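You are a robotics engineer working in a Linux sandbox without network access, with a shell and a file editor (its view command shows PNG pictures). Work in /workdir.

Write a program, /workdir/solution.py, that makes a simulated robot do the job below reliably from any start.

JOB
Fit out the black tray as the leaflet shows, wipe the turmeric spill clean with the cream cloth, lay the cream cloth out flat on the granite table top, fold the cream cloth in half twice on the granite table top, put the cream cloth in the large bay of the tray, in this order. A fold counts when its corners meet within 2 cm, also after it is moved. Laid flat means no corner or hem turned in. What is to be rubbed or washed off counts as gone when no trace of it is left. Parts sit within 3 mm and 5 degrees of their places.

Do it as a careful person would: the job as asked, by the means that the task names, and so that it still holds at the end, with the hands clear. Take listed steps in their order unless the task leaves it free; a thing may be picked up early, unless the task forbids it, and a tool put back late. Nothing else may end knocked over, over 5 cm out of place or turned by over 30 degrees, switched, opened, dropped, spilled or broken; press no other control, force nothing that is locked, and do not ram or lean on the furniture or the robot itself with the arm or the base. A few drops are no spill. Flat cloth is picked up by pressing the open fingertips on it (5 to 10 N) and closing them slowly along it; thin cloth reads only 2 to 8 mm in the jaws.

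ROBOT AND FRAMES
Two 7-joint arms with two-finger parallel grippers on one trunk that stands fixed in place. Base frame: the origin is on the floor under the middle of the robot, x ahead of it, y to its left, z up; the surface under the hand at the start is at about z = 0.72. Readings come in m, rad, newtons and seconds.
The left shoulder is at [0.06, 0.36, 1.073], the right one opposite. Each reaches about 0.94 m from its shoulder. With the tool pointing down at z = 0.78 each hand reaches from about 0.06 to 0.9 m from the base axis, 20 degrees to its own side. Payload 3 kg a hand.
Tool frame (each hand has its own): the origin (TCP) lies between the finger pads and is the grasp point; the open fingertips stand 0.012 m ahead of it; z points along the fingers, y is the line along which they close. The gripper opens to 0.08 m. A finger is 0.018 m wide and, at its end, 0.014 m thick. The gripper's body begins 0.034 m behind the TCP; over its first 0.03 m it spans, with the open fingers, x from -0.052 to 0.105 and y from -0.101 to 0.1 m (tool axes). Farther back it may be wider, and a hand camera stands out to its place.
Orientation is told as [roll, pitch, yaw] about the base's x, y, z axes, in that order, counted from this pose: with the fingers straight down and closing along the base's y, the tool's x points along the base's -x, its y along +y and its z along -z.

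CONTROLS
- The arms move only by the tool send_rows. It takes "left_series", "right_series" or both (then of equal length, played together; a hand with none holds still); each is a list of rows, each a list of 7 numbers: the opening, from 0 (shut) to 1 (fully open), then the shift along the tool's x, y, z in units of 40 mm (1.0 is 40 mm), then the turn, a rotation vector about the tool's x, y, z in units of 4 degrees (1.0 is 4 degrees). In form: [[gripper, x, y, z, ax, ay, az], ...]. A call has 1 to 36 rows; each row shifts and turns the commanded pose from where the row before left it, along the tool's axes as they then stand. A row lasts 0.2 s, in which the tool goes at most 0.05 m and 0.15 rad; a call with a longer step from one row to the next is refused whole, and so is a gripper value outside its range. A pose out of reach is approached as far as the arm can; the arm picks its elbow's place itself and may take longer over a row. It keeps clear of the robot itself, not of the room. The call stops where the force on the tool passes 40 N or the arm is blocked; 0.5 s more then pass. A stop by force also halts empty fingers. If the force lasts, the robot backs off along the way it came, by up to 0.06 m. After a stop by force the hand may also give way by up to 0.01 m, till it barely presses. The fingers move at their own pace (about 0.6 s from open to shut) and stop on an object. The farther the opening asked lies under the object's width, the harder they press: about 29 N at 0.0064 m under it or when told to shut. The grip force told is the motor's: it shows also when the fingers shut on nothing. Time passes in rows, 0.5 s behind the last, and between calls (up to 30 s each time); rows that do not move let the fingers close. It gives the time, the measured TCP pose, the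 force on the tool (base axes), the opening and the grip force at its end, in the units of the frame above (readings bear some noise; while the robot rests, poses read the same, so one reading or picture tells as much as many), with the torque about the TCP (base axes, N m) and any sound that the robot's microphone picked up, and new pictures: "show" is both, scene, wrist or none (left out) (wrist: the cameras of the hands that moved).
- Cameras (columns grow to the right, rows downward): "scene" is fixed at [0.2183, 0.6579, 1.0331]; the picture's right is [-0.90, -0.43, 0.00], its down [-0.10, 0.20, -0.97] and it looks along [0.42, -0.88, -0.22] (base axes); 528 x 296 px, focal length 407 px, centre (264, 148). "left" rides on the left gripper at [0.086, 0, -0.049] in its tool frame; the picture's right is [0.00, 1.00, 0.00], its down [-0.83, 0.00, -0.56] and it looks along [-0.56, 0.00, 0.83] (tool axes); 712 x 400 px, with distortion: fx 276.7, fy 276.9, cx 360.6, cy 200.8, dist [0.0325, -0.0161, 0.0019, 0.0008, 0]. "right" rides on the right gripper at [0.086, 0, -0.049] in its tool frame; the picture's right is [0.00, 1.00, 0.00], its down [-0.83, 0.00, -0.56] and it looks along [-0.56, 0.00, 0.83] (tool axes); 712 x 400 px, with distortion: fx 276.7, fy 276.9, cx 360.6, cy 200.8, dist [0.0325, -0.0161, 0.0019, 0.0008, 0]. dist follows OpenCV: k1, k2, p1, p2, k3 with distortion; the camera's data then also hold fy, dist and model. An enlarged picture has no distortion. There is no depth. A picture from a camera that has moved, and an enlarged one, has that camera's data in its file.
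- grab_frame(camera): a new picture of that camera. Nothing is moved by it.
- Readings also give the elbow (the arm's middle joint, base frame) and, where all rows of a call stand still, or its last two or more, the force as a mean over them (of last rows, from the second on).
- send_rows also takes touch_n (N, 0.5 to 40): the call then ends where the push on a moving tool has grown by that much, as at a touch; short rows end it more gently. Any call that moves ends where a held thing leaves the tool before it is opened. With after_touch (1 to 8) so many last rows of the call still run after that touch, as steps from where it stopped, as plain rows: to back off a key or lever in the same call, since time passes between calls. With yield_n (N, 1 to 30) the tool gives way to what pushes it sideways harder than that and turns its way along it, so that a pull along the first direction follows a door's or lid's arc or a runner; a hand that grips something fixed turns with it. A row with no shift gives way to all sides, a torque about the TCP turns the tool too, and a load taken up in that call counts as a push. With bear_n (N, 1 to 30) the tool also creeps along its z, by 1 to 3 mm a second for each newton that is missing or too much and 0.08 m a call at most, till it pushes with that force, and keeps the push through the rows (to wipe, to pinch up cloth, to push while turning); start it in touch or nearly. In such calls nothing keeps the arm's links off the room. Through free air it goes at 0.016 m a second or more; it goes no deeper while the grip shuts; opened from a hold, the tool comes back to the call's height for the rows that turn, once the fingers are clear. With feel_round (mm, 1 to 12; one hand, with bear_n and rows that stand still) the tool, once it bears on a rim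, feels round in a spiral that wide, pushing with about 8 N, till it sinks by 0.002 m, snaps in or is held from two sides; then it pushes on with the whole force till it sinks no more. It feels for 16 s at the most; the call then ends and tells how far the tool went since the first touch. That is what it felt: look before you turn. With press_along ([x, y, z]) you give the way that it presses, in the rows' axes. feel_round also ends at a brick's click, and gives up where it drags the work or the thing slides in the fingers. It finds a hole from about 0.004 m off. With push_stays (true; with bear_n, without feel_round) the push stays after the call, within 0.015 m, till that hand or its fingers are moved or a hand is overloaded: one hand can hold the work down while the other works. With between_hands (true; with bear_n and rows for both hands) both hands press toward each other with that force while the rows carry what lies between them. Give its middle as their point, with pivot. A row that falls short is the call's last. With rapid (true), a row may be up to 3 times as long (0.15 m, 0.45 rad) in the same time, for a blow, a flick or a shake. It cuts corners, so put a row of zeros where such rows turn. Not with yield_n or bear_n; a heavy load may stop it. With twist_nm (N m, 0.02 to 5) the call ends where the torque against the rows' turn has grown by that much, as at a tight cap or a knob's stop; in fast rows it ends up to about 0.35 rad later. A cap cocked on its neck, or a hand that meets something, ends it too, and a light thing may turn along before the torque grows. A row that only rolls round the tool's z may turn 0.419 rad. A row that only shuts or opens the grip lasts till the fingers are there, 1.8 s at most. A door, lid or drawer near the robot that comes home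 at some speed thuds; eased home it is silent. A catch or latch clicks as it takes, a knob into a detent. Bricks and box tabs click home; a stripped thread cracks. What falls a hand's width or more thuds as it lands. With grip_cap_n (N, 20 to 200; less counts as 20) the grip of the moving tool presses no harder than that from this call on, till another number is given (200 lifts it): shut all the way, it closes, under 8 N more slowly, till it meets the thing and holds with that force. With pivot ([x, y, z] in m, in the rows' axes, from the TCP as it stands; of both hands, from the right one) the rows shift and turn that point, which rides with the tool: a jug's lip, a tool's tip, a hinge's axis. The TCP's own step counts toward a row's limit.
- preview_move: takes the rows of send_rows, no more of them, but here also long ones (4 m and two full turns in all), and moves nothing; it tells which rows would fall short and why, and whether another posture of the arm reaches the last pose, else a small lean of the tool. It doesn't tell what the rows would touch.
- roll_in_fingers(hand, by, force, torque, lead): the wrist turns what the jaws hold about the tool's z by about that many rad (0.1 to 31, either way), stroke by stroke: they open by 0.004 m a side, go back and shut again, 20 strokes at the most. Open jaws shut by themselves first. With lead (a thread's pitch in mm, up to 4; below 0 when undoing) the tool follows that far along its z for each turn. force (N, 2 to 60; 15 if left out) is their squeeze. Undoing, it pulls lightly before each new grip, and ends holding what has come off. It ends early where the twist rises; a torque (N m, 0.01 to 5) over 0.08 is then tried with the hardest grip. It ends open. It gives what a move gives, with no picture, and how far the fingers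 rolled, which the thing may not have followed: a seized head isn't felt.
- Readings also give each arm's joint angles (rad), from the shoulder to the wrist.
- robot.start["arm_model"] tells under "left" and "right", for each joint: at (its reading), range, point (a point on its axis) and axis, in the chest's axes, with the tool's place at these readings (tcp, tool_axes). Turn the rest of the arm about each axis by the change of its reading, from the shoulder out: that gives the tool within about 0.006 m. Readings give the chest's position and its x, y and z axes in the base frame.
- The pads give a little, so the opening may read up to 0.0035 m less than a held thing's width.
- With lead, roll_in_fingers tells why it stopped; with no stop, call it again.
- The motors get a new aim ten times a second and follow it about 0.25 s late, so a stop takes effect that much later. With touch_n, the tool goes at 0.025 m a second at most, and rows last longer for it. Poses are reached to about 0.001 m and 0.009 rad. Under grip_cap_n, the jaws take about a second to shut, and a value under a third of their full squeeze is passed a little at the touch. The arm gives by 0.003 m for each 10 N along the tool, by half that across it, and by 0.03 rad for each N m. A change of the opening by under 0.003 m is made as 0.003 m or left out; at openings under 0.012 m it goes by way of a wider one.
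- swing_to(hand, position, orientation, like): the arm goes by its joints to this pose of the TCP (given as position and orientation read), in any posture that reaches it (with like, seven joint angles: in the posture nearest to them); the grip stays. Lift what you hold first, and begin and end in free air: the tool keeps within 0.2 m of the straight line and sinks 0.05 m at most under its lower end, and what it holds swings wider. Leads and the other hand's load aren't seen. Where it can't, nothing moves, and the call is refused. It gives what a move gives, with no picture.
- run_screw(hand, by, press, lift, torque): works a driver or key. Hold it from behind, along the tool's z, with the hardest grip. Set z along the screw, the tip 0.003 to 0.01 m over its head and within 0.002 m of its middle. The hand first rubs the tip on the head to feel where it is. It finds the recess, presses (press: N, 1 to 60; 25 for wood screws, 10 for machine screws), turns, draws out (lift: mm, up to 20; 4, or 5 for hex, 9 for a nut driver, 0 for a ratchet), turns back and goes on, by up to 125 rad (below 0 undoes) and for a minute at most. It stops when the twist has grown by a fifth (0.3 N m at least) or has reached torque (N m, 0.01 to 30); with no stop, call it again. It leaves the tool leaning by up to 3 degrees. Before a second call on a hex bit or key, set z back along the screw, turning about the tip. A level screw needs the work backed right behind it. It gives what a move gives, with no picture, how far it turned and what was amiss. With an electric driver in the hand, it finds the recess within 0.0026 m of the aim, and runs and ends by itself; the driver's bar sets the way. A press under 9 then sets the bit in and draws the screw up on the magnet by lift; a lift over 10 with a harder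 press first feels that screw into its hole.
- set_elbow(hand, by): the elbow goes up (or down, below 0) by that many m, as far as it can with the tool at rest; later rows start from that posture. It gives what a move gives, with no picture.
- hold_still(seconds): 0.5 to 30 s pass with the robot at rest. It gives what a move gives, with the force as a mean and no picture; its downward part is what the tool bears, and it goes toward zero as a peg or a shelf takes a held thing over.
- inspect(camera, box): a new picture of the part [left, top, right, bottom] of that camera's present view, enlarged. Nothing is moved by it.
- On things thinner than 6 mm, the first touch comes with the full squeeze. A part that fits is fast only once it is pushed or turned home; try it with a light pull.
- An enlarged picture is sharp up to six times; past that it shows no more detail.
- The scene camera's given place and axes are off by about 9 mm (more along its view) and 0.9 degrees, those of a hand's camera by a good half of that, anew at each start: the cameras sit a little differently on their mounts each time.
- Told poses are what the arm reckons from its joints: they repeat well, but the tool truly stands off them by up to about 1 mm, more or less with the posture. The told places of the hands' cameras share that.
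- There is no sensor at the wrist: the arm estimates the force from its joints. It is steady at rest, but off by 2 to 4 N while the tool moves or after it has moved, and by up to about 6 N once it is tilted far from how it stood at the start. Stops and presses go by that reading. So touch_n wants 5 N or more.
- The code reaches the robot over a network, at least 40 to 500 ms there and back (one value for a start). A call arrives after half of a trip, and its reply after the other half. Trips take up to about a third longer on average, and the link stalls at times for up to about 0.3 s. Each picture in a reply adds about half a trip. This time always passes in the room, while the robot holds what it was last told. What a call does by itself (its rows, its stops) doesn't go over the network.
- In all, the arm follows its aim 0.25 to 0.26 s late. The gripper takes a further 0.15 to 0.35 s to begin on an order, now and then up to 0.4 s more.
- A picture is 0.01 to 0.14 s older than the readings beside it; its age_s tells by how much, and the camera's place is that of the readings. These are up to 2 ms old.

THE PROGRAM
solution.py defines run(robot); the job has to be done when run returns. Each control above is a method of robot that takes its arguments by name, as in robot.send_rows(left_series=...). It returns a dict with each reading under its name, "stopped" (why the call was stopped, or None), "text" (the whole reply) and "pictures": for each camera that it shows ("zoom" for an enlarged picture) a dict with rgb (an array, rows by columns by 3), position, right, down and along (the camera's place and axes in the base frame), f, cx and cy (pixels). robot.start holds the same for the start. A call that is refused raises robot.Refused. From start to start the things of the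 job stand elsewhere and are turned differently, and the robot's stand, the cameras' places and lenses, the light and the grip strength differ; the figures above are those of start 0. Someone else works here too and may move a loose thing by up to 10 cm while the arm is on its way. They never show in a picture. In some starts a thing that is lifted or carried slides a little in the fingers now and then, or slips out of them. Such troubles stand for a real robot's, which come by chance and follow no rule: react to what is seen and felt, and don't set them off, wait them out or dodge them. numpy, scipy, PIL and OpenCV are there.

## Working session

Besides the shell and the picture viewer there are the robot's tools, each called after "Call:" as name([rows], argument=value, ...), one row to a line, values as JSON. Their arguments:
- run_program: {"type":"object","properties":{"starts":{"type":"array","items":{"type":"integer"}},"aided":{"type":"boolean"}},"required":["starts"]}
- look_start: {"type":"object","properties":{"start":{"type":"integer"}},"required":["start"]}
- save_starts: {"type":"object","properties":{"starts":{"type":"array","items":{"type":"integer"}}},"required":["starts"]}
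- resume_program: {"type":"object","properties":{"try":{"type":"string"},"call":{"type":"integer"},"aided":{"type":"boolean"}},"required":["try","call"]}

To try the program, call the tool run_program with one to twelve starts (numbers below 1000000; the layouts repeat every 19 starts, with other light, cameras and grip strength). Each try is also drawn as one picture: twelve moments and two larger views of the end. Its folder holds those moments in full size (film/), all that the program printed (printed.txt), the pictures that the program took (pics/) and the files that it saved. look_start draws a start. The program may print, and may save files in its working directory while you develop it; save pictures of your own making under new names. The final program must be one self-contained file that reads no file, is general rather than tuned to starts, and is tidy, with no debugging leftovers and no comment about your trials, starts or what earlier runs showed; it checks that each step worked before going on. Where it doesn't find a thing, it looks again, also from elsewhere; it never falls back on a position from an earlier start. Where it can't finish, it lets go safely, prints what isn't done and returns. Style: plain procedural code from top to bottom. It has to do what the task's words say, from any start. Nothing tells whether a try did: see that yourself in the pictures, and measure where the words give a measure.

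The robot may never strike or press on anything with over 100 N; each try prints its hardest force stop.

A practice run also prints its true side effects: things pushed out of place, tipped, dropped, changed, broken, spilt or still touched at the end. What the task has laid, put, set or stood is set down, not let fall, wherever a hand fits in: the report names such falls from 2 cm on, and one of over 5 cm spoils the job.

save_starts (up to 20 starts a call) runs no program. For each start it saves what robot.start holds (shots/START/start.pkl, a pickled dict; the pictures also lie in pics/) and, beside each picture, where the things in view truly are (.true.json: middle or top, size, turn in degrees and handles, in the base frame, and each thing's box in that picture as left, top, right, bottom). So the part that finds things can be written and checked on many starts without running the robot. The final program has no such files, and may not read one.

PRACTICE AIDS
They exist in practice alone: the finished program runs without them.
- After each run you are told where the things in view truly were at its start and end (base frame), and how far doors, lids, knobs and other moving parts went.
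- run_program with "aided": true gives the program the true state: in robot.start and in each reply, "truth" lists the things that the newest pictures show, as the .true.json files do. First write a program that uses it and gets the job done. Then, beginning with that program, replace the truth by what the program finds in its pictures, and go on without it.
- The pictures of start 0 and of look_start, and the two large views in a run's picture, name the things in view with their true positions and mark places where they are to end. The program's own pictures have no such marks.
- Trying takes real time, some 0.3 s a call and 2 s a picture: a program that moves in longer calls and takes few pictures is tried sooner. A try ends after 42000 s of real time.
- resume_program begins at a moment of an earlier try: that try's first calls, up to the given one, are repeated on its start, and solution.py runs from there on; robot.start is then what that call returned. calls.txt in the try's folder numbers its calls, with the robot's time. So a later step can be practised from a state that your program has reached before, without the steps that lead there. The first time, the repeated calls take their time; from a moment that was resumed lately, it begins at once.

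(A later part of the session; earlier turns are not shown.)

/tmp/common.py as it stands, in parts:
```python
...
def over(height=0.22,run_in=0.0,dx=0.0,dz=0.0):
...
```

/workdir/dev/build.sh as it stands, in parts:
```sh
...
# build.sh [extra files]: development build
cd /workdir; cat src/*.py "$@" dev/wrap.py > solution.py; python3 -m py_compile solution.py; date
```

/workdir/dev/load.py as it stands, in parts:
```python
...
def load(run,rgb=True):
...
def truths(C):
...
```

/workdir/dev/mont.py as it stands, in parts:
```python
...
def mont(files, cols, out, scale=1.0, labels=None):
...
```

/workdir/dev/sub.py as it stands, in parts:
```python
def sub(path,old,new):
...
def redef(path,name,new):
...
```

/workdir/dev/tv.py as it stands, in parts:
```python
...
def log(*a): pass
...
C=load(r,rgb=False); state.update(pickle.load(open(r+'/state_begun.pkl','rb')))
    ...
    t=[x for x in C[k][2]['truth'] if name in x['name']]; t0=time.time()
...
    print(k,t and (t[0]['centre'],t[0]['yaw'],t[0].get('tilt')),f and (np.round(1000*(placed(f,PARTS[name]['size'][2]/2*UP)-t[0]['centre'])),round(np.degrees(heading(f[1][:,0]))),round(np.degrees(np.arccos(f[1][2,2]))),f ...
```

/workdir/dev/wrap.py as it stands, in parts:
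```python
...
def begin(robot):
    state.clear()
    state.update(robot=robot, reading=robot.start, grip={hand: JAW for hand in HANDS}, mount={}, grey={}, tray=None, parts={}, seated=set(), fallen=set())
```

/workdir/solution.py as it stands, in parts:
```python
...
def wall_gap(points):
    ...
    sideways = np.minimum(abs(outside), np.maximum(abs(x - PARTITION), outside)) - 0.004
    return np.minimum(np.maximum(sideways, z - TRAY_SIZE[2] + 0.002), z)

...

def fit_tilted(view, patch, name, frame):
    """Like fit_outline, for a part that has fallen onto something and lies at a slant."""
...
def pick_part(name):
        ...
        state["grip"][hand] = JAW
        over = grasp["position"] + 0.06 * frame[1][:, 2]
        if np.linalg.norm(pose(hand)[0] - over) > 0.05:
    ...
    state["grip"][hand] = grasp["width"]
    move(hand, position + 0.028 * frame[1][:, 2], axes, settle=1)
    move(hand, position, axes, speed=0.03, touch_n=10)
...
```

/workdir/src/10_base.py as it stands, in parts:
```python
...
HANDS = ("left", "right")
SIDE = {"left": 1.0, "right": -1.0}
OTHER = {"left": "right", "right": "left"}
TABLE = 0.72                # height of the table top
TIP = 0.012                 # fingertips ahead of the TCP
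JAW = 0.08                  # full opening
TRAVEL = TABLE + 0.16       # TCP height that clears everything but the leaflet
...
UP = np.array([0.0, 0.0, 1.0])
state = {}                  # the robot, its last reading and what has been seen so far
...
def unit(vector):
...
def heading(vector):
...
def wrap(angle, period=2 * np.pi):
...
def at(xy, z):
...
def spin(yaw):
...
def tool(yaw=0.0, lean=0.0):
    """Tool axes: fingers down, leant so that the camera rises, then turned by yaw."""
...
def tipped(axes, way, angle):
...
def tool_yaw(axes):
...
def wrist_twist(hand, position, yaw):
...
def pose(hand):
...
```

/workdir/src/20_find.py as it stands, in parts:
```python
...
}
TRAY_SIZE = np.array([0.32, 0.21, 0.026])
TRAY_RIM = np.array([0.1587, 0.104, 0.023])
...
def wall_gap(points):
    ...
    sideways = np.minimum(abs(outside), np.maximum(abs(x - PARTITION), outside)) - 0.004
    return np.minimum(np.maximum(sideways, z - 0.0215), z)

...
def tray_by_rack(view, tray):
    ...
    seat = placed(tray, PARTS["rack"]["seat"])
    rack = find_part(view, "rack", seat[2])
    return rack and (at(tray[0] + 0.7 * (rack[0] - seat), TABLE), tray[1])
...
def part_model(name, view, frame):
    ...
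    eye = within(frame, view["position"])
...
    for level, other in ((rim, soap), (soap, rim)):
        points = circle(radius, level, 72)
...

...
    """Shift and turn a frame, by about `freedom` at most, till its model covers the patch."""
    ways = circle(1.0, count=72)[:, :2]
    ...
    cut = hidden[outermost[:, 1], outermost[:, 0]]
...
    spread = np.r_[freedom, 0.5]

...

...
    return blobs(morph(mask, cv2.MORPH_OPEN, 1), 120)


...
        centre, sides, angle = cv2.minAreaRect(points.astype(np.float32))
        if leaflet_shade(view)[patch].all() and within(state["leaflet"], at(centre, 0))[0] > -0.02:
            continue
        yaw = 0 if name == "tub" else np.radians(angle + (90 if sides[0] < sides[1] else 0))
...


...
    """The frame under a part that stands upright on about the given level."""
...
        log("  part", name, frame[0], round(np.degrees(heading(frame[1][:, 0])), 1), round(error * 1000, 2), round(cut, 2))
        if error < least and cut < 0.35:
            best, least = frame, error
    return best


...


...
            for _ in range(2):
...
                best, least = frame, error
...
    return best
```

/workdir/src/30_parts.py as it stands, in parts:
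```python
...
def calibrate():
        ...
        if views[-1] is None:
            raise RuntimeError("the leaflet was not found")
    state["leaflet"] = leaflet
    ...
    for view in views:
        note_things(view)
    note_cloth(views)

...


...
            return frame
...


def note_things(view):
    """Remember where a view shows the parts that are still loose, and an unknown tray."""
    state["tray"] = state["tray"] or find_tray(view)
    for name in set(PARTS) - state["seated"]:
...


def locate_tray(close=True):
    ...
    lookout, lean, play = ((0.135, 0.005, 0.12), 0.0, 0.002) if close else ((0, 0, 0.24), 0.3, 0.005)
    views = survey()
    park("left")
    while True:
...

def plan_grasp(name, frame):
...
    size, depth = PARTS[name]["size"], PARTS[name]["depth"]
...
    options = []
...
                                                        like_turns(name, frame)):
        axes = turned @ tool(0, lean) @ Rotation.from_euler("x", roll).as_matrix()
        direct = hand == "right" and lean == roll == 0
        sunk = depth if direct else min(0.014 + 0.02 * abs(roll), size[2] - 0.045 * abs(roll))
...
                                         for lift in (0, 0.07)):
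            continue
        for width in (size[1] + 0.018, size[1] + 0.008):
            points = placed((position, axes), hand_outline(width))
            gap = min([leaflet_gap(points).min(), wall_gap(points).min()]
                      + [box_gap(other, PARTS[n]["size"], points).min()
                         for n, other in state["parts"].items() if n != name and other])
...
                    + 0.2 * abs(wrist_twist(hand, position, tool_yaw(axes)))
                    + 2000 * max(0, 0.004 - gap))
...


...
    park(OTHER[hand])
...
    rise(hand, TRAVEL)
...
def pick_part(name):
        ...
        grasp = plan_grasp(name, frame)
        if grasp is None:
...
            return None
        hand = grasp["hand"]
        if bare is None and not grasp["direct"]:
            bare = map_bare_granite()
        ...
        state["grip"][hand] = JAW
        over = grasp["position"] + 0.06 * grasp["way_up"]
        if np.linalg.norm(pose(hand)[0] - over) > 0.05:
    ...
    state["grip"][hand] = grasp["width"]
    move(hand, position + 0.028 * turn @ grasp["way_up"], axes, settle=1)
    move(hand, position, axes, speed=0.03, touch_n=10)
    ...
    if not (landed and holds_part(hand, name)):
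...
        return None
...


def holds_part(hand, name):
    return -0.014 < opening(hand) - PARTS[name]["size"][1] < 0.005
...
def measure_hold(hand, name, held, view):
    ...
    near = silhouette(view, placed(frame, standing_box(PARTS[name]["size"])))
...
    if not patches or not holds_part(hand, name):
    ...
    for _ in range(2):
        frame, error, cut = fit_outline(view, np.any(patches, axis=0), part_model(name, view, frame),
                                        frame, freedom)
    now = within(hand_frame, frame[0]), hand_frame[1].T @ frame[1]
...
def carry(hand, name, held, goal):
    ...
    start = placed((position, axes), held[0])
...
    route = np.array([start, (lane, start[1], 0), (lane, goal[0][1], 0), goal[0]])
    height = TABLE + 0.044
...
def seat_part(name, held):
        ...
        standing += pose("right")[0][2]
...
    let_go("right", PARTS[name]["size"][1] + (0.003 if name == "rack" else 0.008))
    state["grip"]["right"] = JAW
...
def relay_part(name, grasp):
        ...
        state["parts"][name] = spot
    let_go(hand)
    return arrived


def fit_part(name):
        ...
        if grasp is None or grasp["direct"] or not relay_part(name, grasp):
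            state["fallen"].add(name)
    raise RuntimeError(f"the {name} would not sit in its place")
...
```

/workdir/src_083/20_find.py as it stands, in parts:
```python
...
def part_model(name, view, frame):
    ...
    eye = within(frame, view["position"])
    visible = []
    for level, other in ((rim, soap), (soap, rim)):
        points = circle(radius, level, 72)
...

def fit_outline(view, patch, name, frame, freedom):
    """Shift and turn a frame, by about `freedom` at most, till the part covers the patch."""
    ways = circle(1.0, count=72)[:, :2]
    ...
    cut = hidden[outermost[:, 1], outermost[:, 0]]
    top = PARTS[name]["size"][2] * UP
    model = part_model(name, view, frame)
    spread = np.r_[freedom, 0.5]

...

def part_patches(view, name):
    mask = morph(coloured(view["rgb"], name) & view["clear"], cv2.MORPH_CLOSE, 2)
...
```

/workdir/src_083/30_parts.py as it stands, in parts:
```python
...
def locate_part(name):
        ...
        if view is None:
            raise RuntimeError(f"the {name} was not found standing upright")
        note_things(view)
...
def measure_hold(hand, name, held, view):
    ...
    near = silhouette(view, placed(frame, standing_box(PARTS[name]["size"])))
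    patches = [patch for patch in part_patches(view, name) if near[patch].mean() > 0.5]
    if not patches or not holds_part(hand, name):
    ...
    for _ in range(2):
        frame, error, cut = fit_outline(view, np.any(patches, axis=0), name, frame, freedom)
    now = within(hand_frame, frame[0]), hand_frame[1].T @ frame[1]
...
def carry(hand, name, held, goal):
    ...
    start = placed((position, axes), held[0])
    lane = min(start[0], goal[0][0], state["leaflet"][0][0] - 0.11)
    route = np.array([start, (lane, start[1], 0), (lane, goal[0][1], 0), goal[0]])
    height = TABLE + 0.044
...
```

```bash
cd /workdir && grep -h "^grasp" runs/07[4-9]*/log.txt runs/08[23]*/log.txt | grep -oE "'gap': np.float64\([-0-9.e]+" | sed 's/.*(//' | sort -g | head -8 | cut -c1-7 | tr '\n' ' '; python3 - <<'E'
import sys; sys.path.insert(0,'dev')
from sub import *
F='src/20_find.py'; P='src/30_parts.py'
redef(F,'fit_tilted','')
redef(F,'part_patches','''
def patches_of(view, mask):
    mask = morph(mask & view["clear"], cv2.MORPH_CLOSE, 2)
    return blobs(morph(mask, cv2.MORPH_OPEN, 1), 120)


def part_guesses(view, mask, name, level):
    """The patches of a mask that are not on the leaflet, each with a rough frame for the part."""
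    for patch in patches_of(view, mask)[:6]:
        points = cast(view, np.argwhere(patch)[:, ::-1], level + PARTS[name]["size"][2])[:, :2]
        centre, sides, angle = cv2.minAreaRect(points.astype(np.float32))
        if leaflet_shade(view)[patch].all() and within(state["leaflet"], at(centre, 0))[0] > -0.02:
            continue
        yaw = 0 if name == "tub" else np.radians(angle + (90 if sides[0] < sides[1] else 0))
        if 0.025 < max(sides) < 0.25:
            yield patch, (at(centre, level), spin(yaw))
''')
redef(F,'find_part','''
def find_part(view, name, level=TABLE, least=0.004):
    """The frame under a part that stands upright on about the given level."""
    best, freedom = None, (0.03, 0.03, 1e-5, 1e-4, 1e-4, 1e-4 if name == "tub" else 0.3)
    for patch, frame in part_guesses(view, coloured(view["rgb"], name), name, level):
        frame, error, cut = fit_outline(view, patch, part_model(name, view, frame), frame, freedom)
        log("  part", name, frame[0], round(np.degrees(heading(frame[1][:, 0])), 1), round(error * 1000, 2), round(cut, 2))
        if error < least and cut < 0.35:
            best, least = frame, error
    return best


def soap_misfit(view, patch, frame):
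    """The share of the tub's patch where soap shows but should not, or the other way round."""
    mouth = placed(frame, circle(0.023, PARTS["tub"]["size"][2], 12))
    facing = (view["position"] - mouth[0]) @ frame[1][:, 2] > 0
    return np.mean((coloured(view["rgb"], "tub") != (silhouette(view, mouth) & facing))[patch])


def find_fallen(view, name):
    """The frame of a part that has fallen, and may lie on something, at a slant or tipped over."""
    best, least, mask, slants = None, 0.0025, coloured(view["rgb"], name), [0.4]
    if name == "tub":
        _, saturation, value = hsv_of(view["rgb"])
        mask, slants = morph(mask | (value > 1.25) & (saturation < 0.4), cv2.MORPH_OPEN, 3), [0.5, 1.5]
    for patch, guess in part_guesses(view, mask, name, TABLE + 0.01):
        model = TUB_BODY if name == "tub" else part_model(name, view, guess)
        middle = model.mean(0)
        for slant, way in itertools.product(slants, circle(1.0, count=4) @ guess[1].T):
            axes = tipped(guess[1], way, slant)
            frame = placed(guess, middle) - axes @ middle, axes
            for _ in range(2):
                frame, error, cut = fit_outline(view, patch, model, frame, [0.02] * 3 + [0.25] * 3)
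            error += 0.006 * soap_misfit(view, patch, frame) if name == "tub" else 0
            if error < least and cut < 0.35 and -0.02 < placed(frame, model)[:, 2].min() - TABLE < 0.05:
                best, least = frame, error
    log("  fallen", name, best and (placed(best, middle), best[1][:, 2]), round(least * 1000, 2))
    return best
''')
sub(F,'def fit_outline(view, patch, name, frame, freedom):','def fit_outline(view, patch, model, frame, freedom):')
sub(F,'till the part covers the patch','till its model covers the patch')
sub(F,'''    top = PARTS[name]["size"][2] * UP
    model = part_model(name, view, frame)
''','''    top = model[:, 2].max() * UP
''')
sub(F,'''    visible = []
    for level''','''    visible = [rim * UP]
    for level''')
sub(F,'TRAY_SIZE = np','TRAY_SIZE = np') 
sub(F,'''model = TUB_BODY if name == "tub" else part_model(name, view, guess)''','''model = body if name == "tub" else part_model(name, view, guess)''')
sub(F,'''cv2.MORPH_OPEN, 3), [0.5, 1.5]
''','''cv2.MORPH_OPEN, 3), [0.5, 1.5]
        body = np.vstack([circle(0.0225), circle(0.026, PARTS[name]["size"][2])])
''')
sub(F,'z - TRAY_SIZE[2] + 0.002), z)','z - 0.0215), z)')
redef(P,'note_things','''
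def level_under(name, position):
    """The height of what a part would stand on at some place."""
    if state["tray"] is None or box_gap(state["tray"], TRAY_SIZE, at(position, TABLE + 0.01)) > 0:
        return TABLE
    seat = seat_of(name)[0]
    return seat[2] if np.linalg.norm((position - seat)[:2]) < 0.03 else TABLE + LARGE_BAY[2]


def spot_part(view, name):
    fallen = name in state["fallen"]
    for height in sorted({PARTS[name]["seat"][2], LARGE_BAY[2], 0}, reverse=True):
        frame = find_part(view, name, TABLE + height, 0.0011 if fallen else 0.004)
        if frame and level_under(name, frame[0]) > frame[0][2] - 0.001:
            return frame
    return find_fallen(view, name) if fallen else None


def note_things(view):
    """Remember where a view shows the parts that are still loose, and an unknown tray."""
    state["tray"] = state["tray"] or find_tray(view)
    for name in set(PARTS) - state["seated"]:
        state["parts"][name] = spot_part(view, name) or state["parts"].get(name)
''')
sub(P,'was not found standing upright','was not found')
redef(P,'plan_grasp','''
def plan_grasp(name, frame):
    """The plainest grasp that is in reach and clear of the part's neighbours, if there is one."""
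    size, depth = PARTS[name]["size"], PARTS[name]["depth"]
    slants = np.array([(0.25, 0), (0.5, 0), (0, 0.15), (0, 0.3)]
                      + ([(0.95, 0), (1.2, 0)] if frame[1][2, 2] < 0.5 else []))
    options = []
    for (lean, roll), hand, turned in itertools.product([(0, 0), *slants, *-slants], HANDS,
                                                        like_turns(name, frame)):
        axes = turned @ tool(0, lean) @ Rotation.from_euler("x", roll).as_matrix()
        direct = hand == "right" and lean == roll == 0
        sunk = depth if direct else min(0.014 + 0.02 * abs(roll), size[2] - 0.045 * abs(roll))
        position = placed(frame, (size[2] + TIP - sunk - 0.014 * (abs(lean) > 0.5)) * UP)
        way_up = unit(UP - turned[2, 1] * turned[:, 1])
        if axes[2, 2] > -0.75 or not all(reachable(hand, position + lift * way_up, axes)
                                         for lift in (0, 0.07)):
            continue
        for width in (size[1] + 0.018, size[1] + 0.008):
            points = placed((position, axes), hand_outline(width))
            gap = min([leaflet_gap(points).min(), wall_gap(points).min()]
                      + [box_gap(other, PARTS[n]["size"], points).min()
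                         for n, other in state["parts"].items() if n != name and other])
            cost = (2 * (not direct) + 2 * abs(lean) + 8 * abs(roll) - 10 * width - 5 * way_up[2]
                    + 0.2 * abs(wrist_twist(hand, position, tool_yaw(axes)))
                    + 2000 * max(0, 0.004 - gap))
            if gap > 0.0015:
                options.append({"cost": cost, "hand": hand, "position": position, "axes": axes, "gap": gap,
                                "way_up": way_up, "width": width, "direct": direct, "lean": lean})
    return min(options, key=lambda option: option["cost"], default=None)


def draw_clear(name, frame):
    """Press the fingertips on a part that is hemmed in, and draw it a little toward the open."""
    top = placed(frame, PARTS[name]["size"][2] / 2 * UP) + (PARTS[name]["size"][2] / 2 + TIP) * UP
    goal = placed(state["tray"], LARGE_BAY if level_under(name, top) > TABLE else (-0.1, 0.33, 0))
    hand = "right" if reachable("right", top, tool()) else "left"
    log("draw clear", name, top, goal)
    park(OTHER[hand])
    state["grip"][hand] = 0.0
    rise(hand, TRAVEL)
    follow({hand: [(at(top, TRAVEL), tool()), (top + 0.025 * UP, tool())]}, settle=1)
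    move(hand, top + 0.002 * UP, speed=0.025, touch_n=6)
    play({hand: [pose(hand)] * 6}, bear_n=5)
    move(hand, pose(hand)[0] + 0.04 * unit(at(goal - top, 0)), speed=0.04, bear_n=5)
    move(hand, pose(hand)[0] + 0.03 * UP, speed=0.06)
    state["grip"][hand], state["parts"][name] = JAW, None
''')
sub(P,'''        hand = grasp["hand"]
        if bare''','''        if grasp is None:
            draw_clear(name, frame)
            return None
        hand = grasp["hand"]
        if bare''')
sub(P,'0.06 * frame[1][:, 2]','0.06 * grasp["way_up"]')
sub(P,'0.028 * frame[1][:, 2]','0.028 * turn @ grasp["way_up"]')
s=open(P).read(); a=s.index('        let_go(hand)\n        return None\n    height, upright'); b=s.index('def holds_part')
open(P,'w').write(s[:a]+'''        let_go(hand, grasp["width"])
        return None
    state["fallen"].discard(name)
    # A tub that lay on its side is turned up only so far that it drops onto its base when let go.
    (position, axes), lean = pose(hand), np.clip(grasp["lean"], -0.5, 0.6)
    foot = tool(0, grasp["lean"]) @ (within((position, axes), frame[0]) * [1, 0, 1])
    if frame[1][2, 2] < 0.999:
        follow({hand: [(position + 0.015 * grasp["way_up"], axes),
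                       (position + 0.035 * UP, tool(tool_yaw(axes), lean))]}, speed=0.06)
    return {**grasp, "bare": bare, "held": (foot @ tool(0, lean), tool(0, lean).T)}


'''+s[b:])
sub(P,'''    patches = [patch for patch in part_patches(view, name) if near[patch].mean() > 0.5]''',
'''    patches = [patch for patch in patches_of(view, coloured(view["rgb"], name)) if near[patch].mean() > 0.5]''')
sub(P,'''fit_outline(view, np.any(patches, axis=0), name, frame, freedom)''','''fit_outline(view, np.any(patches, axis=0), part_model(name, view, frame),
                                        frame, freedom)''')
sub(P,'''    let_go("right", PARTS[name]["size"][1] +''','''    # The fingers have no room to open between the walls of the small bay.
    move("right", np.maximum(pose("right")[0], (-1, -1, TABLE + 0.025 + TIP)), speed=0.02)
    let_go("right", PARTS[name]["size"][1] +''')
sub(P,'''    lane = min(start[0], goal[0][0], state["leaflet"][0][0] - 0.11)
''','''    lane = min(start[0], goal[0][0], state["leaflet"][0][0] - 0.11, state["tray"][0][0] + 0.01)
''')
sub('dev/tv.py','f=find_part(view,name,TABLE,True)','state["fallen"]={name}; tr=truths(C[:k+1])["black tray"]; state["tray"]=frame_on_table(tr["centre"],np.radians(tr["yaw"]+90)); f=spot_part(view,name); t=[x for n,x in truths(C[:k+1]).items() if name in n]')
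E
python3 dev/tv.py 083_start432 rack 24 35; for r in 085_start419 086_start418 086_start422; do k=$(grep -B1 "DROP tub" runs/$r/log.txt | head -1 | awk '{print substr($1,2)}'); python3 dev/tv.py $r tub $k $((k+24)); done
```

```text
0.00540 0.00541 0.00560 0.00586 0.00599 0.00599 0.00599 0.00599 25 ([0.706, -0.219, 0.752], -97.0, 14) None 0.4
30 ([0.706, -0.219, 0.752], -97.0, 14) (array([ 11.,   0., -13.]), 83, 16, array([ 0.115, -0.245,  0.963])) 0.4
33 ([0.706, -0.219, 0.752], -97.0, 14) (array([-1.,  3., -1.]), 83, 13, array([ 0.011, -0.23 ,  0.973])) 0.5
60 ([0.773, -0.505, 0.755], -87.0, 70) (array([-3.,  6., -2.]), -8, 73, array([ 0.949, -0.106,  0.296])) 3.6
61 ([0.773, -0.505, 0.755], -87.0, 70) (array([-5., 16., -6.]), -16, 120, array([ 0.36 ,  0.785, -0.504])) 3.1
66 ([0.773, -0.505, 0.755], -87.0, 70) (array([ 50., -31., -28.]), 2, 80, array([ 0.038, -0.984,  0.175])) 2.0
69 ([0.773, -0.505, 0.755], -87.0, 70) None 10.0
72 ([0.773, -0.505, 0.755], -87.0, 70) None 7.6
74 ([0.773, -0.505, 0.755], -87.0, 70) (array([ 17.,  -7., -14.]), 0, 88, array([ 0.009, -0.999,  0.037])) 4.6
77 ([0.773, -0.505, 0.755], -87.0, 70) None 11.4
81 ([0.773, -0.505, 0.755], -87.0, 70) None 5.1
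119 ([0.676, -0.461, 0.75], -91.0, 90) (array([1., 0., 1.]), 54, 88, array([-0.999,  0.023,  0.032])) 2.0
120 ([0.676, -0.461, 0.75], -91.0, 90) (array([ 1., -0.,  3.]), 38, 88, array([-0.999,  0.014,  0.036])) 3.4
125 ([0.676, -0.461, 0.75], -91.0, 90) (array([-13.,  14.,  16.]), 151, 104, array([ 0.917, -0.323, -0.234])) 4.4
127 ([0.676, -0.461, 0.75], -91.0, 90) None 3.3
130 ([0.676, -0.461, 0.75], -91.0, 90) None 4.3
133 ([0.676, -0.461, 0.75], -91.0, 90) (array([2., 3., 4.]), -52, 84, array([-0.988,  0.113,  0.101])) 7.3
135 ([0.676, -0.461, 0.75], -91.0, 90) None 8.7
138 ([0.676, -0.461, 0.75], -91.0, 90) None 0.9
141 ([0.676, -0.461, 0.75], -91.0, 90) None 5.7
63 ([0.767, -0.392, 0.774], 101.0, 0) None 4.1
64 ([0.767, -0.392, 0.774], 101.0, 0) None 5.7
69 ([0.767, -0.392, 0.774], 101.0, 0) (array([ 49., -23., -32.]), 0, 0, array([0., 0., 1.])) 0.1
72 ([0.767, -0.392, 0.774], 101.0, 0) (array([-1., -1.,  2.]), 6, 2, array([0.041, 0.012, 0.999])) 9.5
76 ([0.767, -0.392, 0.774], 101.0, 0) None 2.7
83 ([0.765, -0.495, 0.78], 147.0, 1) (array([ 1.,  5., -8.]), -4, 1, array([-0.017, -0.015,  1.   ])) 4.3
```

```bash
cd /workdir && python3 - <<'E'
import sys; sys.path.insert(0,'dev')
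from sub import *
F='src/20_find.py'; P='src/30_parts.py'
sub(F,'if 0.025 < max(sides) < 0.25:','if 0.5 < max(sides) / PARTS[name]["size"][0] < 2.3:')
redef(P,'survey','''
def survey(spot=None):
    """Views of a spot and then of the whole table, taken for as long as more are asked for."""
    stations = [("right", 0.46, -0.2, 0.32, 0, -0.15), ("left", 0.46, 0.2, 0.32, 0, -0.15),
                ("right", 0.5, -0.05, 0.32, 0, 0.4), ("right", 0.6, -0.35, 0.32, 0, 0.2),
                ("left", 0.55, 0.3, 0.32, 0, 0.4)]
    if spot is not None:
        hand, x = "left" if spot[1] > 0 else "right", min(spot[0], state["leaflet"][0][0] - 0.06)
        stations[:0] = [(hand, x, spot[1], 0.13, -SIDE[hand] * yaw, 0.2) for yaw in (1.6, 0, 2.8)]
    for hand, x, y, height, yaw, lean in stations:
        park(OTHER[hand])
        state["grip"][hand] = state["grip"][hand] and JAW
        yield look_from(hand, (x, y, TABLE + height), tool(yaw, lean))
''')
sub(P,'''    views = survey()
    while state["parts"]''','''    views = survey(state["fallen"].get(name))
    while state["parts"]''')
sub(P,'state["fallen"].discard(name)','state["fallen"].pop(name, None)')
sub(P,'''            state["fallen"].add(name)''','''            state["fallen"][name] = min((pose(hand)[0] for hand in HANDS), key=lambda point: point[2])''')
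sub('src/90_run.py','fallen=set()','fallen={}'); sub('dev/wrap.py','fallen=set()','fallen={}')
E
cat > /tmp/a.py <<'E'
import sys,glob,pickle; sys.path.insert(0,'dev')
from load import *
from mont import mont
for f in sorted(glob.glob('src/*.py')): exec(open(f).read())
def log(*a): pass
ims=[];L=[]
for r,ks in (('085_start419',(61,)),('086_start418',(130,138)),('086_start422',(64,76,83))):
    r='runs/'+r; C=load(r,rgb=False); state.update(pickle.load(open(r+'/state_begun.pkl','rb')))
    for k in ks:
        state['reading']=[c[2] for c in C[:k] if 'left_position' in c[2]][-1]; p=C[k][2]['pictures']['right']; p['rgb']=cv2.imread(p['file'])[...,::-1].copy(); view=hand_view('right',p)
        _,s,v=hsv_of(view['rgb']); m=morph(coloured(view['rgb'],'tub')|(v>1.25)&(s<0.4),cv2.MORPH_OPEN,3)&view['clear']
        im=np.clip(view['rgb']*90,0,255).astype(np.uint8)[...,::-1].copy(); im[m&~morph(m,cv2.MORPH_ERODE,1)]=(0,0,255)
        ims.append(cv2.resize(im[::-1,::-1],(534,300),interpolation=cv2.INTER_AREA)); L.append(str(k))
mont(ims,3,'view/a.png',1,L)
E
python3 /tmp/a.py
```

```text
(no output)
```

View /workdir/view/a.png

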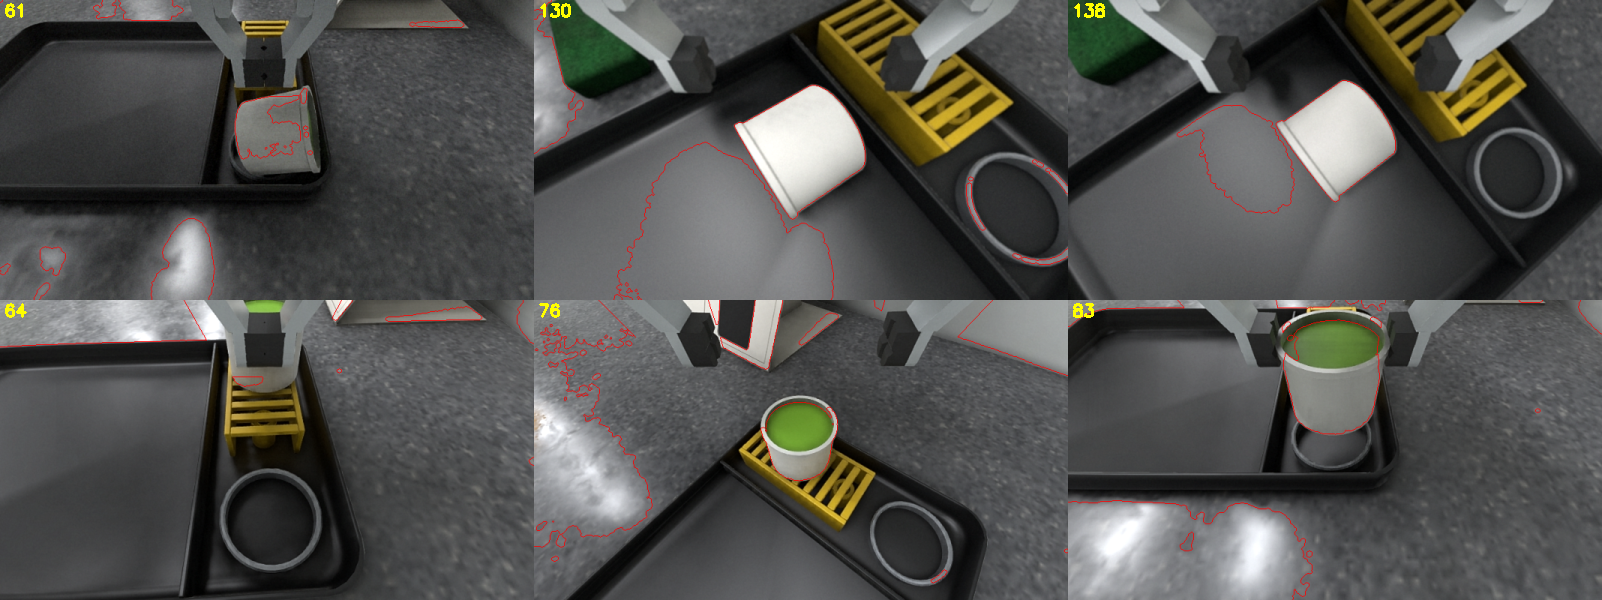

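```bash
cd /workdir && python3 - <<'E'
import sys; sys.path.insert(0,'dev')
from sub import *
F='src/20_find.py'; P='src/30_parts.py'
redef(F,'find_fallen','''
def white_guesses(view):
    """Like part_guesses, for the tub's whole body; unlike glare, it has a sharp outline."""
    _, saturation, value = hsv_of(view["rgb"])
    for level in (0.85, 1.2, 1.7):
        mask = coloured(view["rgb"], "tub") | (value > level) & (saturation < 0.4)
        mask = morph(morph(mask, cv2.MORPH_CLOSE, 2), cv2.MORPH_OPEN, 3)
        for patch, guess in part_guesses(view, mask, "tub", TABLE + 0.01):
            inner, outer = (patch ^ morph(patch, way, 4) for way in (cv2.MORPH_ERODE, cv2.MORPH_DILATE))
            if value[inner].mean() > 1.4 * value[outer].mean():
                yield patch, guess


def find_fallen(view, name):
    """The frame of a part that has fallen, and may lie on something, at a slant or tipped over."""
    if name == "tub":
        guesses, slants = white_guesses(view), (0.5, 1.5)
        model = np.vstack([circle(0.0225), circle(0.026, PARTS[name]["size"][2])])
    else:
        guesses, slants = part_guesses(view, coloured(view["rgb"], name), name, TABLE + 0.01), (0.4,)
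        model = part_model(name, view, None)
    best, least, middle = None, 0.002, model.mean(0)
    for patch, guess in guesses:
        for slant, way in itertools.product(slants, circle(1.0, count=4) @ guess[1].T):
            axes = tipped(guess[1], way, slant)
            frame = placed(guess, middle) - axes @ middle, axes
            for _ in range(2):
                frame, error, cut = fit_outline(view, patch, model, frame, [0.02] * 3 + [0.25] * 3)
            error += 0.006 * soap_misfit(view, patch, frame) if name == "tub" else 0
            if error < least and cut < 0.35 and -0.02 < placed(frame, model)[:, 2].min() - TABLE < 0.05:
                best, least = frame, error
    log("  fallen", name, best and (placed(best, middle), best[1][:, 2]), round(least * 1000, 2))
    return best
''')
sub(F,'patches_of(view, mask)[:6]','patches_of(view, mask)')
redef(P,'level_under','''
def level_under(position):
    """The height of what a part would stand on at some place: the rack, the tray or the table."""
    point = at(position, TABLE + 0.01)
    if state["tray"] is None or box_gap(state["tray"], TRAY_SIZE, point) > 0:
        return TABLE
    on_rack = "rack" in state["seated"] and box_gap(seat_of("rack"), PARTS["rack"]["size"], point) < 0
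    return seat_of("scourer" if on_rack else "rack")[0][2]
''')
redef(P,'spot_part','''
def spot_part(view, name):
    """The frame of a loose part, on whatever it stands."""
    fallen = name in state["fallen"]
    for level in TABLE + np.array([PARTS["scourer"]["seat"][2], LARGE_BAY[2], 0]):
        frame = find_part(view, name, level, 0.0011 if fallen else 0.004)
        if frame and level_under(frame[0]) > level - 0.001:
            return frame
    return find_fallen(view, name) if fallen else None
''')
sub(P,'level_under(name, top)','level_under(top)')
sub(P,'''        state["grip"][hand] = state["grip"][hand] and JAW
''','')
sub(P,'''        let_go(hand, grasp["width"])
        return None''','''        let_go(hand, grasp["width"])
        state["grip"][hand] = JAW
        return None''')
sub('dev/tv.py','state["fallen"]={name};','state["fallen"]={name}; state["seated"]={"rack"}-{name};')
E
for r in 085_start419 086_start418 086_start422; do k=$(grep -B1 "DROP tub" runs/$r/log.txt | head -1 | awk '{print substr($1,2)}'); python3 dev/tv.py $r tub $k $((k+24)); done
```

```text
60 ([0.773, -0.505, 0.755], -87.0, 70) (array([-3.,  4., -1.]), -11, 74, array([ 0.955, -0.098,  0.279])) 1.8
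61 ([0.773, -0.505, 0.755], -87.0, 70) (array([-2., -1.,  3.]), 49, 73, array([ 0.955, -0.066,  0.29 ])) 2.8
66 ([0.773, -0.505, 0.755], -87.0, 70) (array([ 41., -24., -21.]), 2, 79, array([ 0.029, -0.982,  0.187])) 1.5
69 ([0.773, -0.505, 0.755], -87.0, 70) None 3.7
72 ([0.773, -0.505, 0.755], -87.0, 70) None 1.2
74 ([0.773, -0.505, 0.755], -87.0, 70) (array([ 15.,  -5., -13.]), 1, 86, array([ 0.017, -0.998,  0.062])) 3.4
77 ([0.773, -0.505, 0.755], -87.0, 70) None 0.8
81 ([0.773, -0.505, 0.755], -87.0, 70) None 1.1
119 ([0.676, -0.461, 0.75], -91.0, 90) (array([1., 0., 2.]), 79, 88, array([-0.999,  0.026,  0.032])) 0.6
120 ([0.676, -0.461, 0.75], -91.0, 90) (array([-0.,  3., -1.]), -82, 89, array([-0.999,  0.032,  0.013])) 3.4
125 ([0.676, -0.461, 0.75], -91.0, 90) (array([-5.,  8., 11.]), -91, 90, array([-0.999,  0.051,  0.001])) 2.6
127 ([0.676, -0.461, 0.75], -91.0, 90) (array([-11.,  18.,  15.]), 84, 90, array([-0.993,  0.115, -0.   ])) 4.6
130 ([0.676, -0.461, 0.75], -91.0, 90) (array([3., 1., 1.]), -161, 95, array([-0.996,  0.032, -0.081])) 6.8
133 ([0.676, -0.461, 0.75], -91.0, 90) (array([-17.,  17.,  22.]), 152, 91, array([-1.   ,  0.003, -0.02 ])) 2.6
135 ([0.676, -0.461, 0.75], -91.0, 90) None 2.5
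138 ([0.676, -0.461, 0.75], -91.0, 90) (array([3., 1., 0.]), 112, 94, array([-0.997,  0.008, -0.073])) 3.8
141 ([0.676, -0.461, 0.75], -91.0, 90) (array([-4.,  8., 10.]), 96, 90, array([-1.   ,  0.027, -0.004])) 2.1
63 ([0.767, -0.392, 0.774], 101.0, 0) None 2.5
64 ([0.767, -0.392, 0.774], 101.0, 0) None 2.2
69 ([0.767, -0.392, 0.774], 101.0, 0) (array([ 2., -1., -0.]), 0, 0, array([-0.,  0.,  1.])) 0.0
72 ([0.767, -0.392, 0.774], 101.0, 0) (array([0., 0., 0.]), 0, 0, array([-0., -0.,  1.])) 0.0
76 ([0.767, -0.392, 0.774], 101.0, 0) (array([ 1., -0.,  0.]), 0, 0, array([ 0., -0.,  1.])) 0.0
83 ([0.765, -0.495, 0.78], 147.0, 1) None 5.6
```

```bash
cd /workdir; ls; ls runs | tail; wc -l src/*.py; cat dev/build.sh; cat dev/drop.py; cat dev/wrap.py
```

```text
__pycache__
dev
pics
runs
shots
solution.py
src
src_068
src_074
src_076
src_077
src_082
src_083
src_old
start0
view
085_start419
086_start418
086_start420
086_start421
086_start422
086_start423
086_start425
086_start430
086_start434
086_start435
  375 src/10_base.py
  349 src/20_find.py
  408 src/30_parts.py
  202 src/40_see.py
  287 src/50_cloth.py
  279 src/60_fold.py
   30 src/90_run.py
 1930 total
#!/bin/bash
# build.sh [extra files]: development build
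cd /workdir; cat src/*.py "$@" dev/wrap.py > solution.py; python3 -m py_compile solution.py; date


# ---- forced drops over the tray (development only)
_carry, _play = carry, play
_D = {"armed": None, "done": set()}
def carry(hand, name, held, goal):
    if name not in _D["done"] and np.linalg.norm(goal[0] - seat_of(name)[0]) < 0.01:
        _D["armed"] = name
    return _carry(hand, name, held, goal)
def play(tracks, **options):
    name = _D["armed"]
    if name and "right" in tracks:
        t = tracks["right"]
        if np.linalg.norm((t[-1][0] - seat_of(name)[0])[:2]) < 0.02:
            rows = [i for i, p in enumerate(t[:-1]) if within(state["tray"], p[0])[1] < 0.15]
            k = int(_D["rng"].choice(rows))
            _D["armed"] = None; _D["done"].add(name)
            t = t[:k + 1]
            t = t[:-2] + [(*p[:2], JAW) for p in t[-2:] + t[-1:]]
            _play({"right": t})
            set_jaws(["right"], 0.0, rows=1)
            state["robot"].grab_frame(camera="right")
            x = [v for n, v in state["robot"].T.items() if name in n][0]
            log("DROP", name, within(state["tray"], t[-1][0]), within(state["tray"], x["centre"]), x["yaw"], x.get("tilt"))
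            return False
    return _play(tracks, **options)
def run(robot):
    begin(robot)
    _D["rng"] = np.random.default_rng(int(robot.start["pictures"]["left"]["rgb"].sum()))
    calibrate(); dump_state("begun")
    locate_tray()
    for name in PARTS:
        try:
            fit_part(name); log("RESULT", name, "ok", state["reading"]["time"])
        except RuntimeError as e:
            log("RESULT", name, e); print(name, e)
            if name == "rack": break


# ---- development wrapper ----
import pickle as _pk, time as _tm, traceback as _tb
_LOGF=[]; CAP=1300
def log(*a):
    if not _LOGF: _LOGF.append(open('log.txt','w'))
    with np.printoptions(precision=4,suppress=True,linewidth=200):
        print(*a,file=_LOGF[0],flush=True)
class _Spy:
    def __init__(s,robot):
        s._r=robot; s.start=robot.start; s.Refused=robot.Refused; s._f=open('calls.pkl','wb'); s.n=0; s.T={}; s.t0=_tm.time()
        s._keep('start',{},robot.start)
    def _keep(s,name,kw,r):
        d={k:v for k,v in r.items() if k!='pictures'}
        d['pictures']={c:{k:v for k,v in p.items() if k!='rgb'} for c,p in (r.get('pictures') or {}).items()}
        _pk.dump((name,kw,d),s._f); s._f.flush()
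        for x in r.get('truth') or []: s.T[x['name']]=x
        if 'time' in r and name!='start':
            hs=[h for h in ('left','right') if h+'_series' in kw or kw.get('hand')==h]
            log('  #%d'%s.n,r['time'],name[:5],{k:v for k,v in kw.items() if 'series' not in k and k not in('position','orientation','like')} or '',*['%s %s %s F%s w%s'%(h[0].upper(),r[h+'_position'],r[h+'_orientation'],r[h+'_contact_force'],r[h+'_grip_width']) for h in hs],r['stopped'] or '',*[l for l in r['text'].split('\n') if not l.startswith(('time','left_','right_','chest','stopped')) and 'joints allow' not in l])
        elif name!='start': log('  #%d'%s.n,name,kw.get('camera',''),*[(x['own_corners'],x['lies_open']) for x in r.get('truth') or [] if 'cloth' in x['name']],*['SPILL' for x in r.get('truth') or [] if 'spill' in x['name']])
    def __getattr__(s,name):
        f=getattr(s._r,name)
        def g(**kw):
            if state['reading'].get('time',0)-s.start.get('time',0)>CAP: raise SystemError('time cap')
            r=f(**kw); s.n+=1; s._keep(name,kw,r); return r
        return g
_run=run
def run(robot):
    spy=_Spy(robot)
    try: _run(spy)
    except Exception:
        log(_tb.format_exc()); print('EXC',_tb.format_exc().split('\n')[-2])
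    finally: log('wall',_tm.time()-spy.t0)

def dump_state(tag=''):
    t=state['robot'].T.get('cream cloth')
    log('STAGE',tag,state['robot'].n,state['reading'].get('time'))
    if t: log('TRUTH',tag,t['own_corners'],t['lies_open'],t['top_z'])
    _pk.dump({k:v for k,v in state.items() if k not in ('robot','reading')},open('state_%s.pkl'%tag,'wb'))
def peek(tag):
    if state['robot'].T:
        state['robot'].grab_frame(camera='left'); t=state['robot'].T['cream cloth']; log('TRUTH',tag,t['own_corners'],t['lies_open'],t['top_z'])
def begin(robot):
    state.clear()
    state.update(robot=robot, reading=robot.start, grip={hand: JAW for hand in HANDS}, mount={}, grey={}, tray=None, parts={}, seated=set(), fallen={})
```

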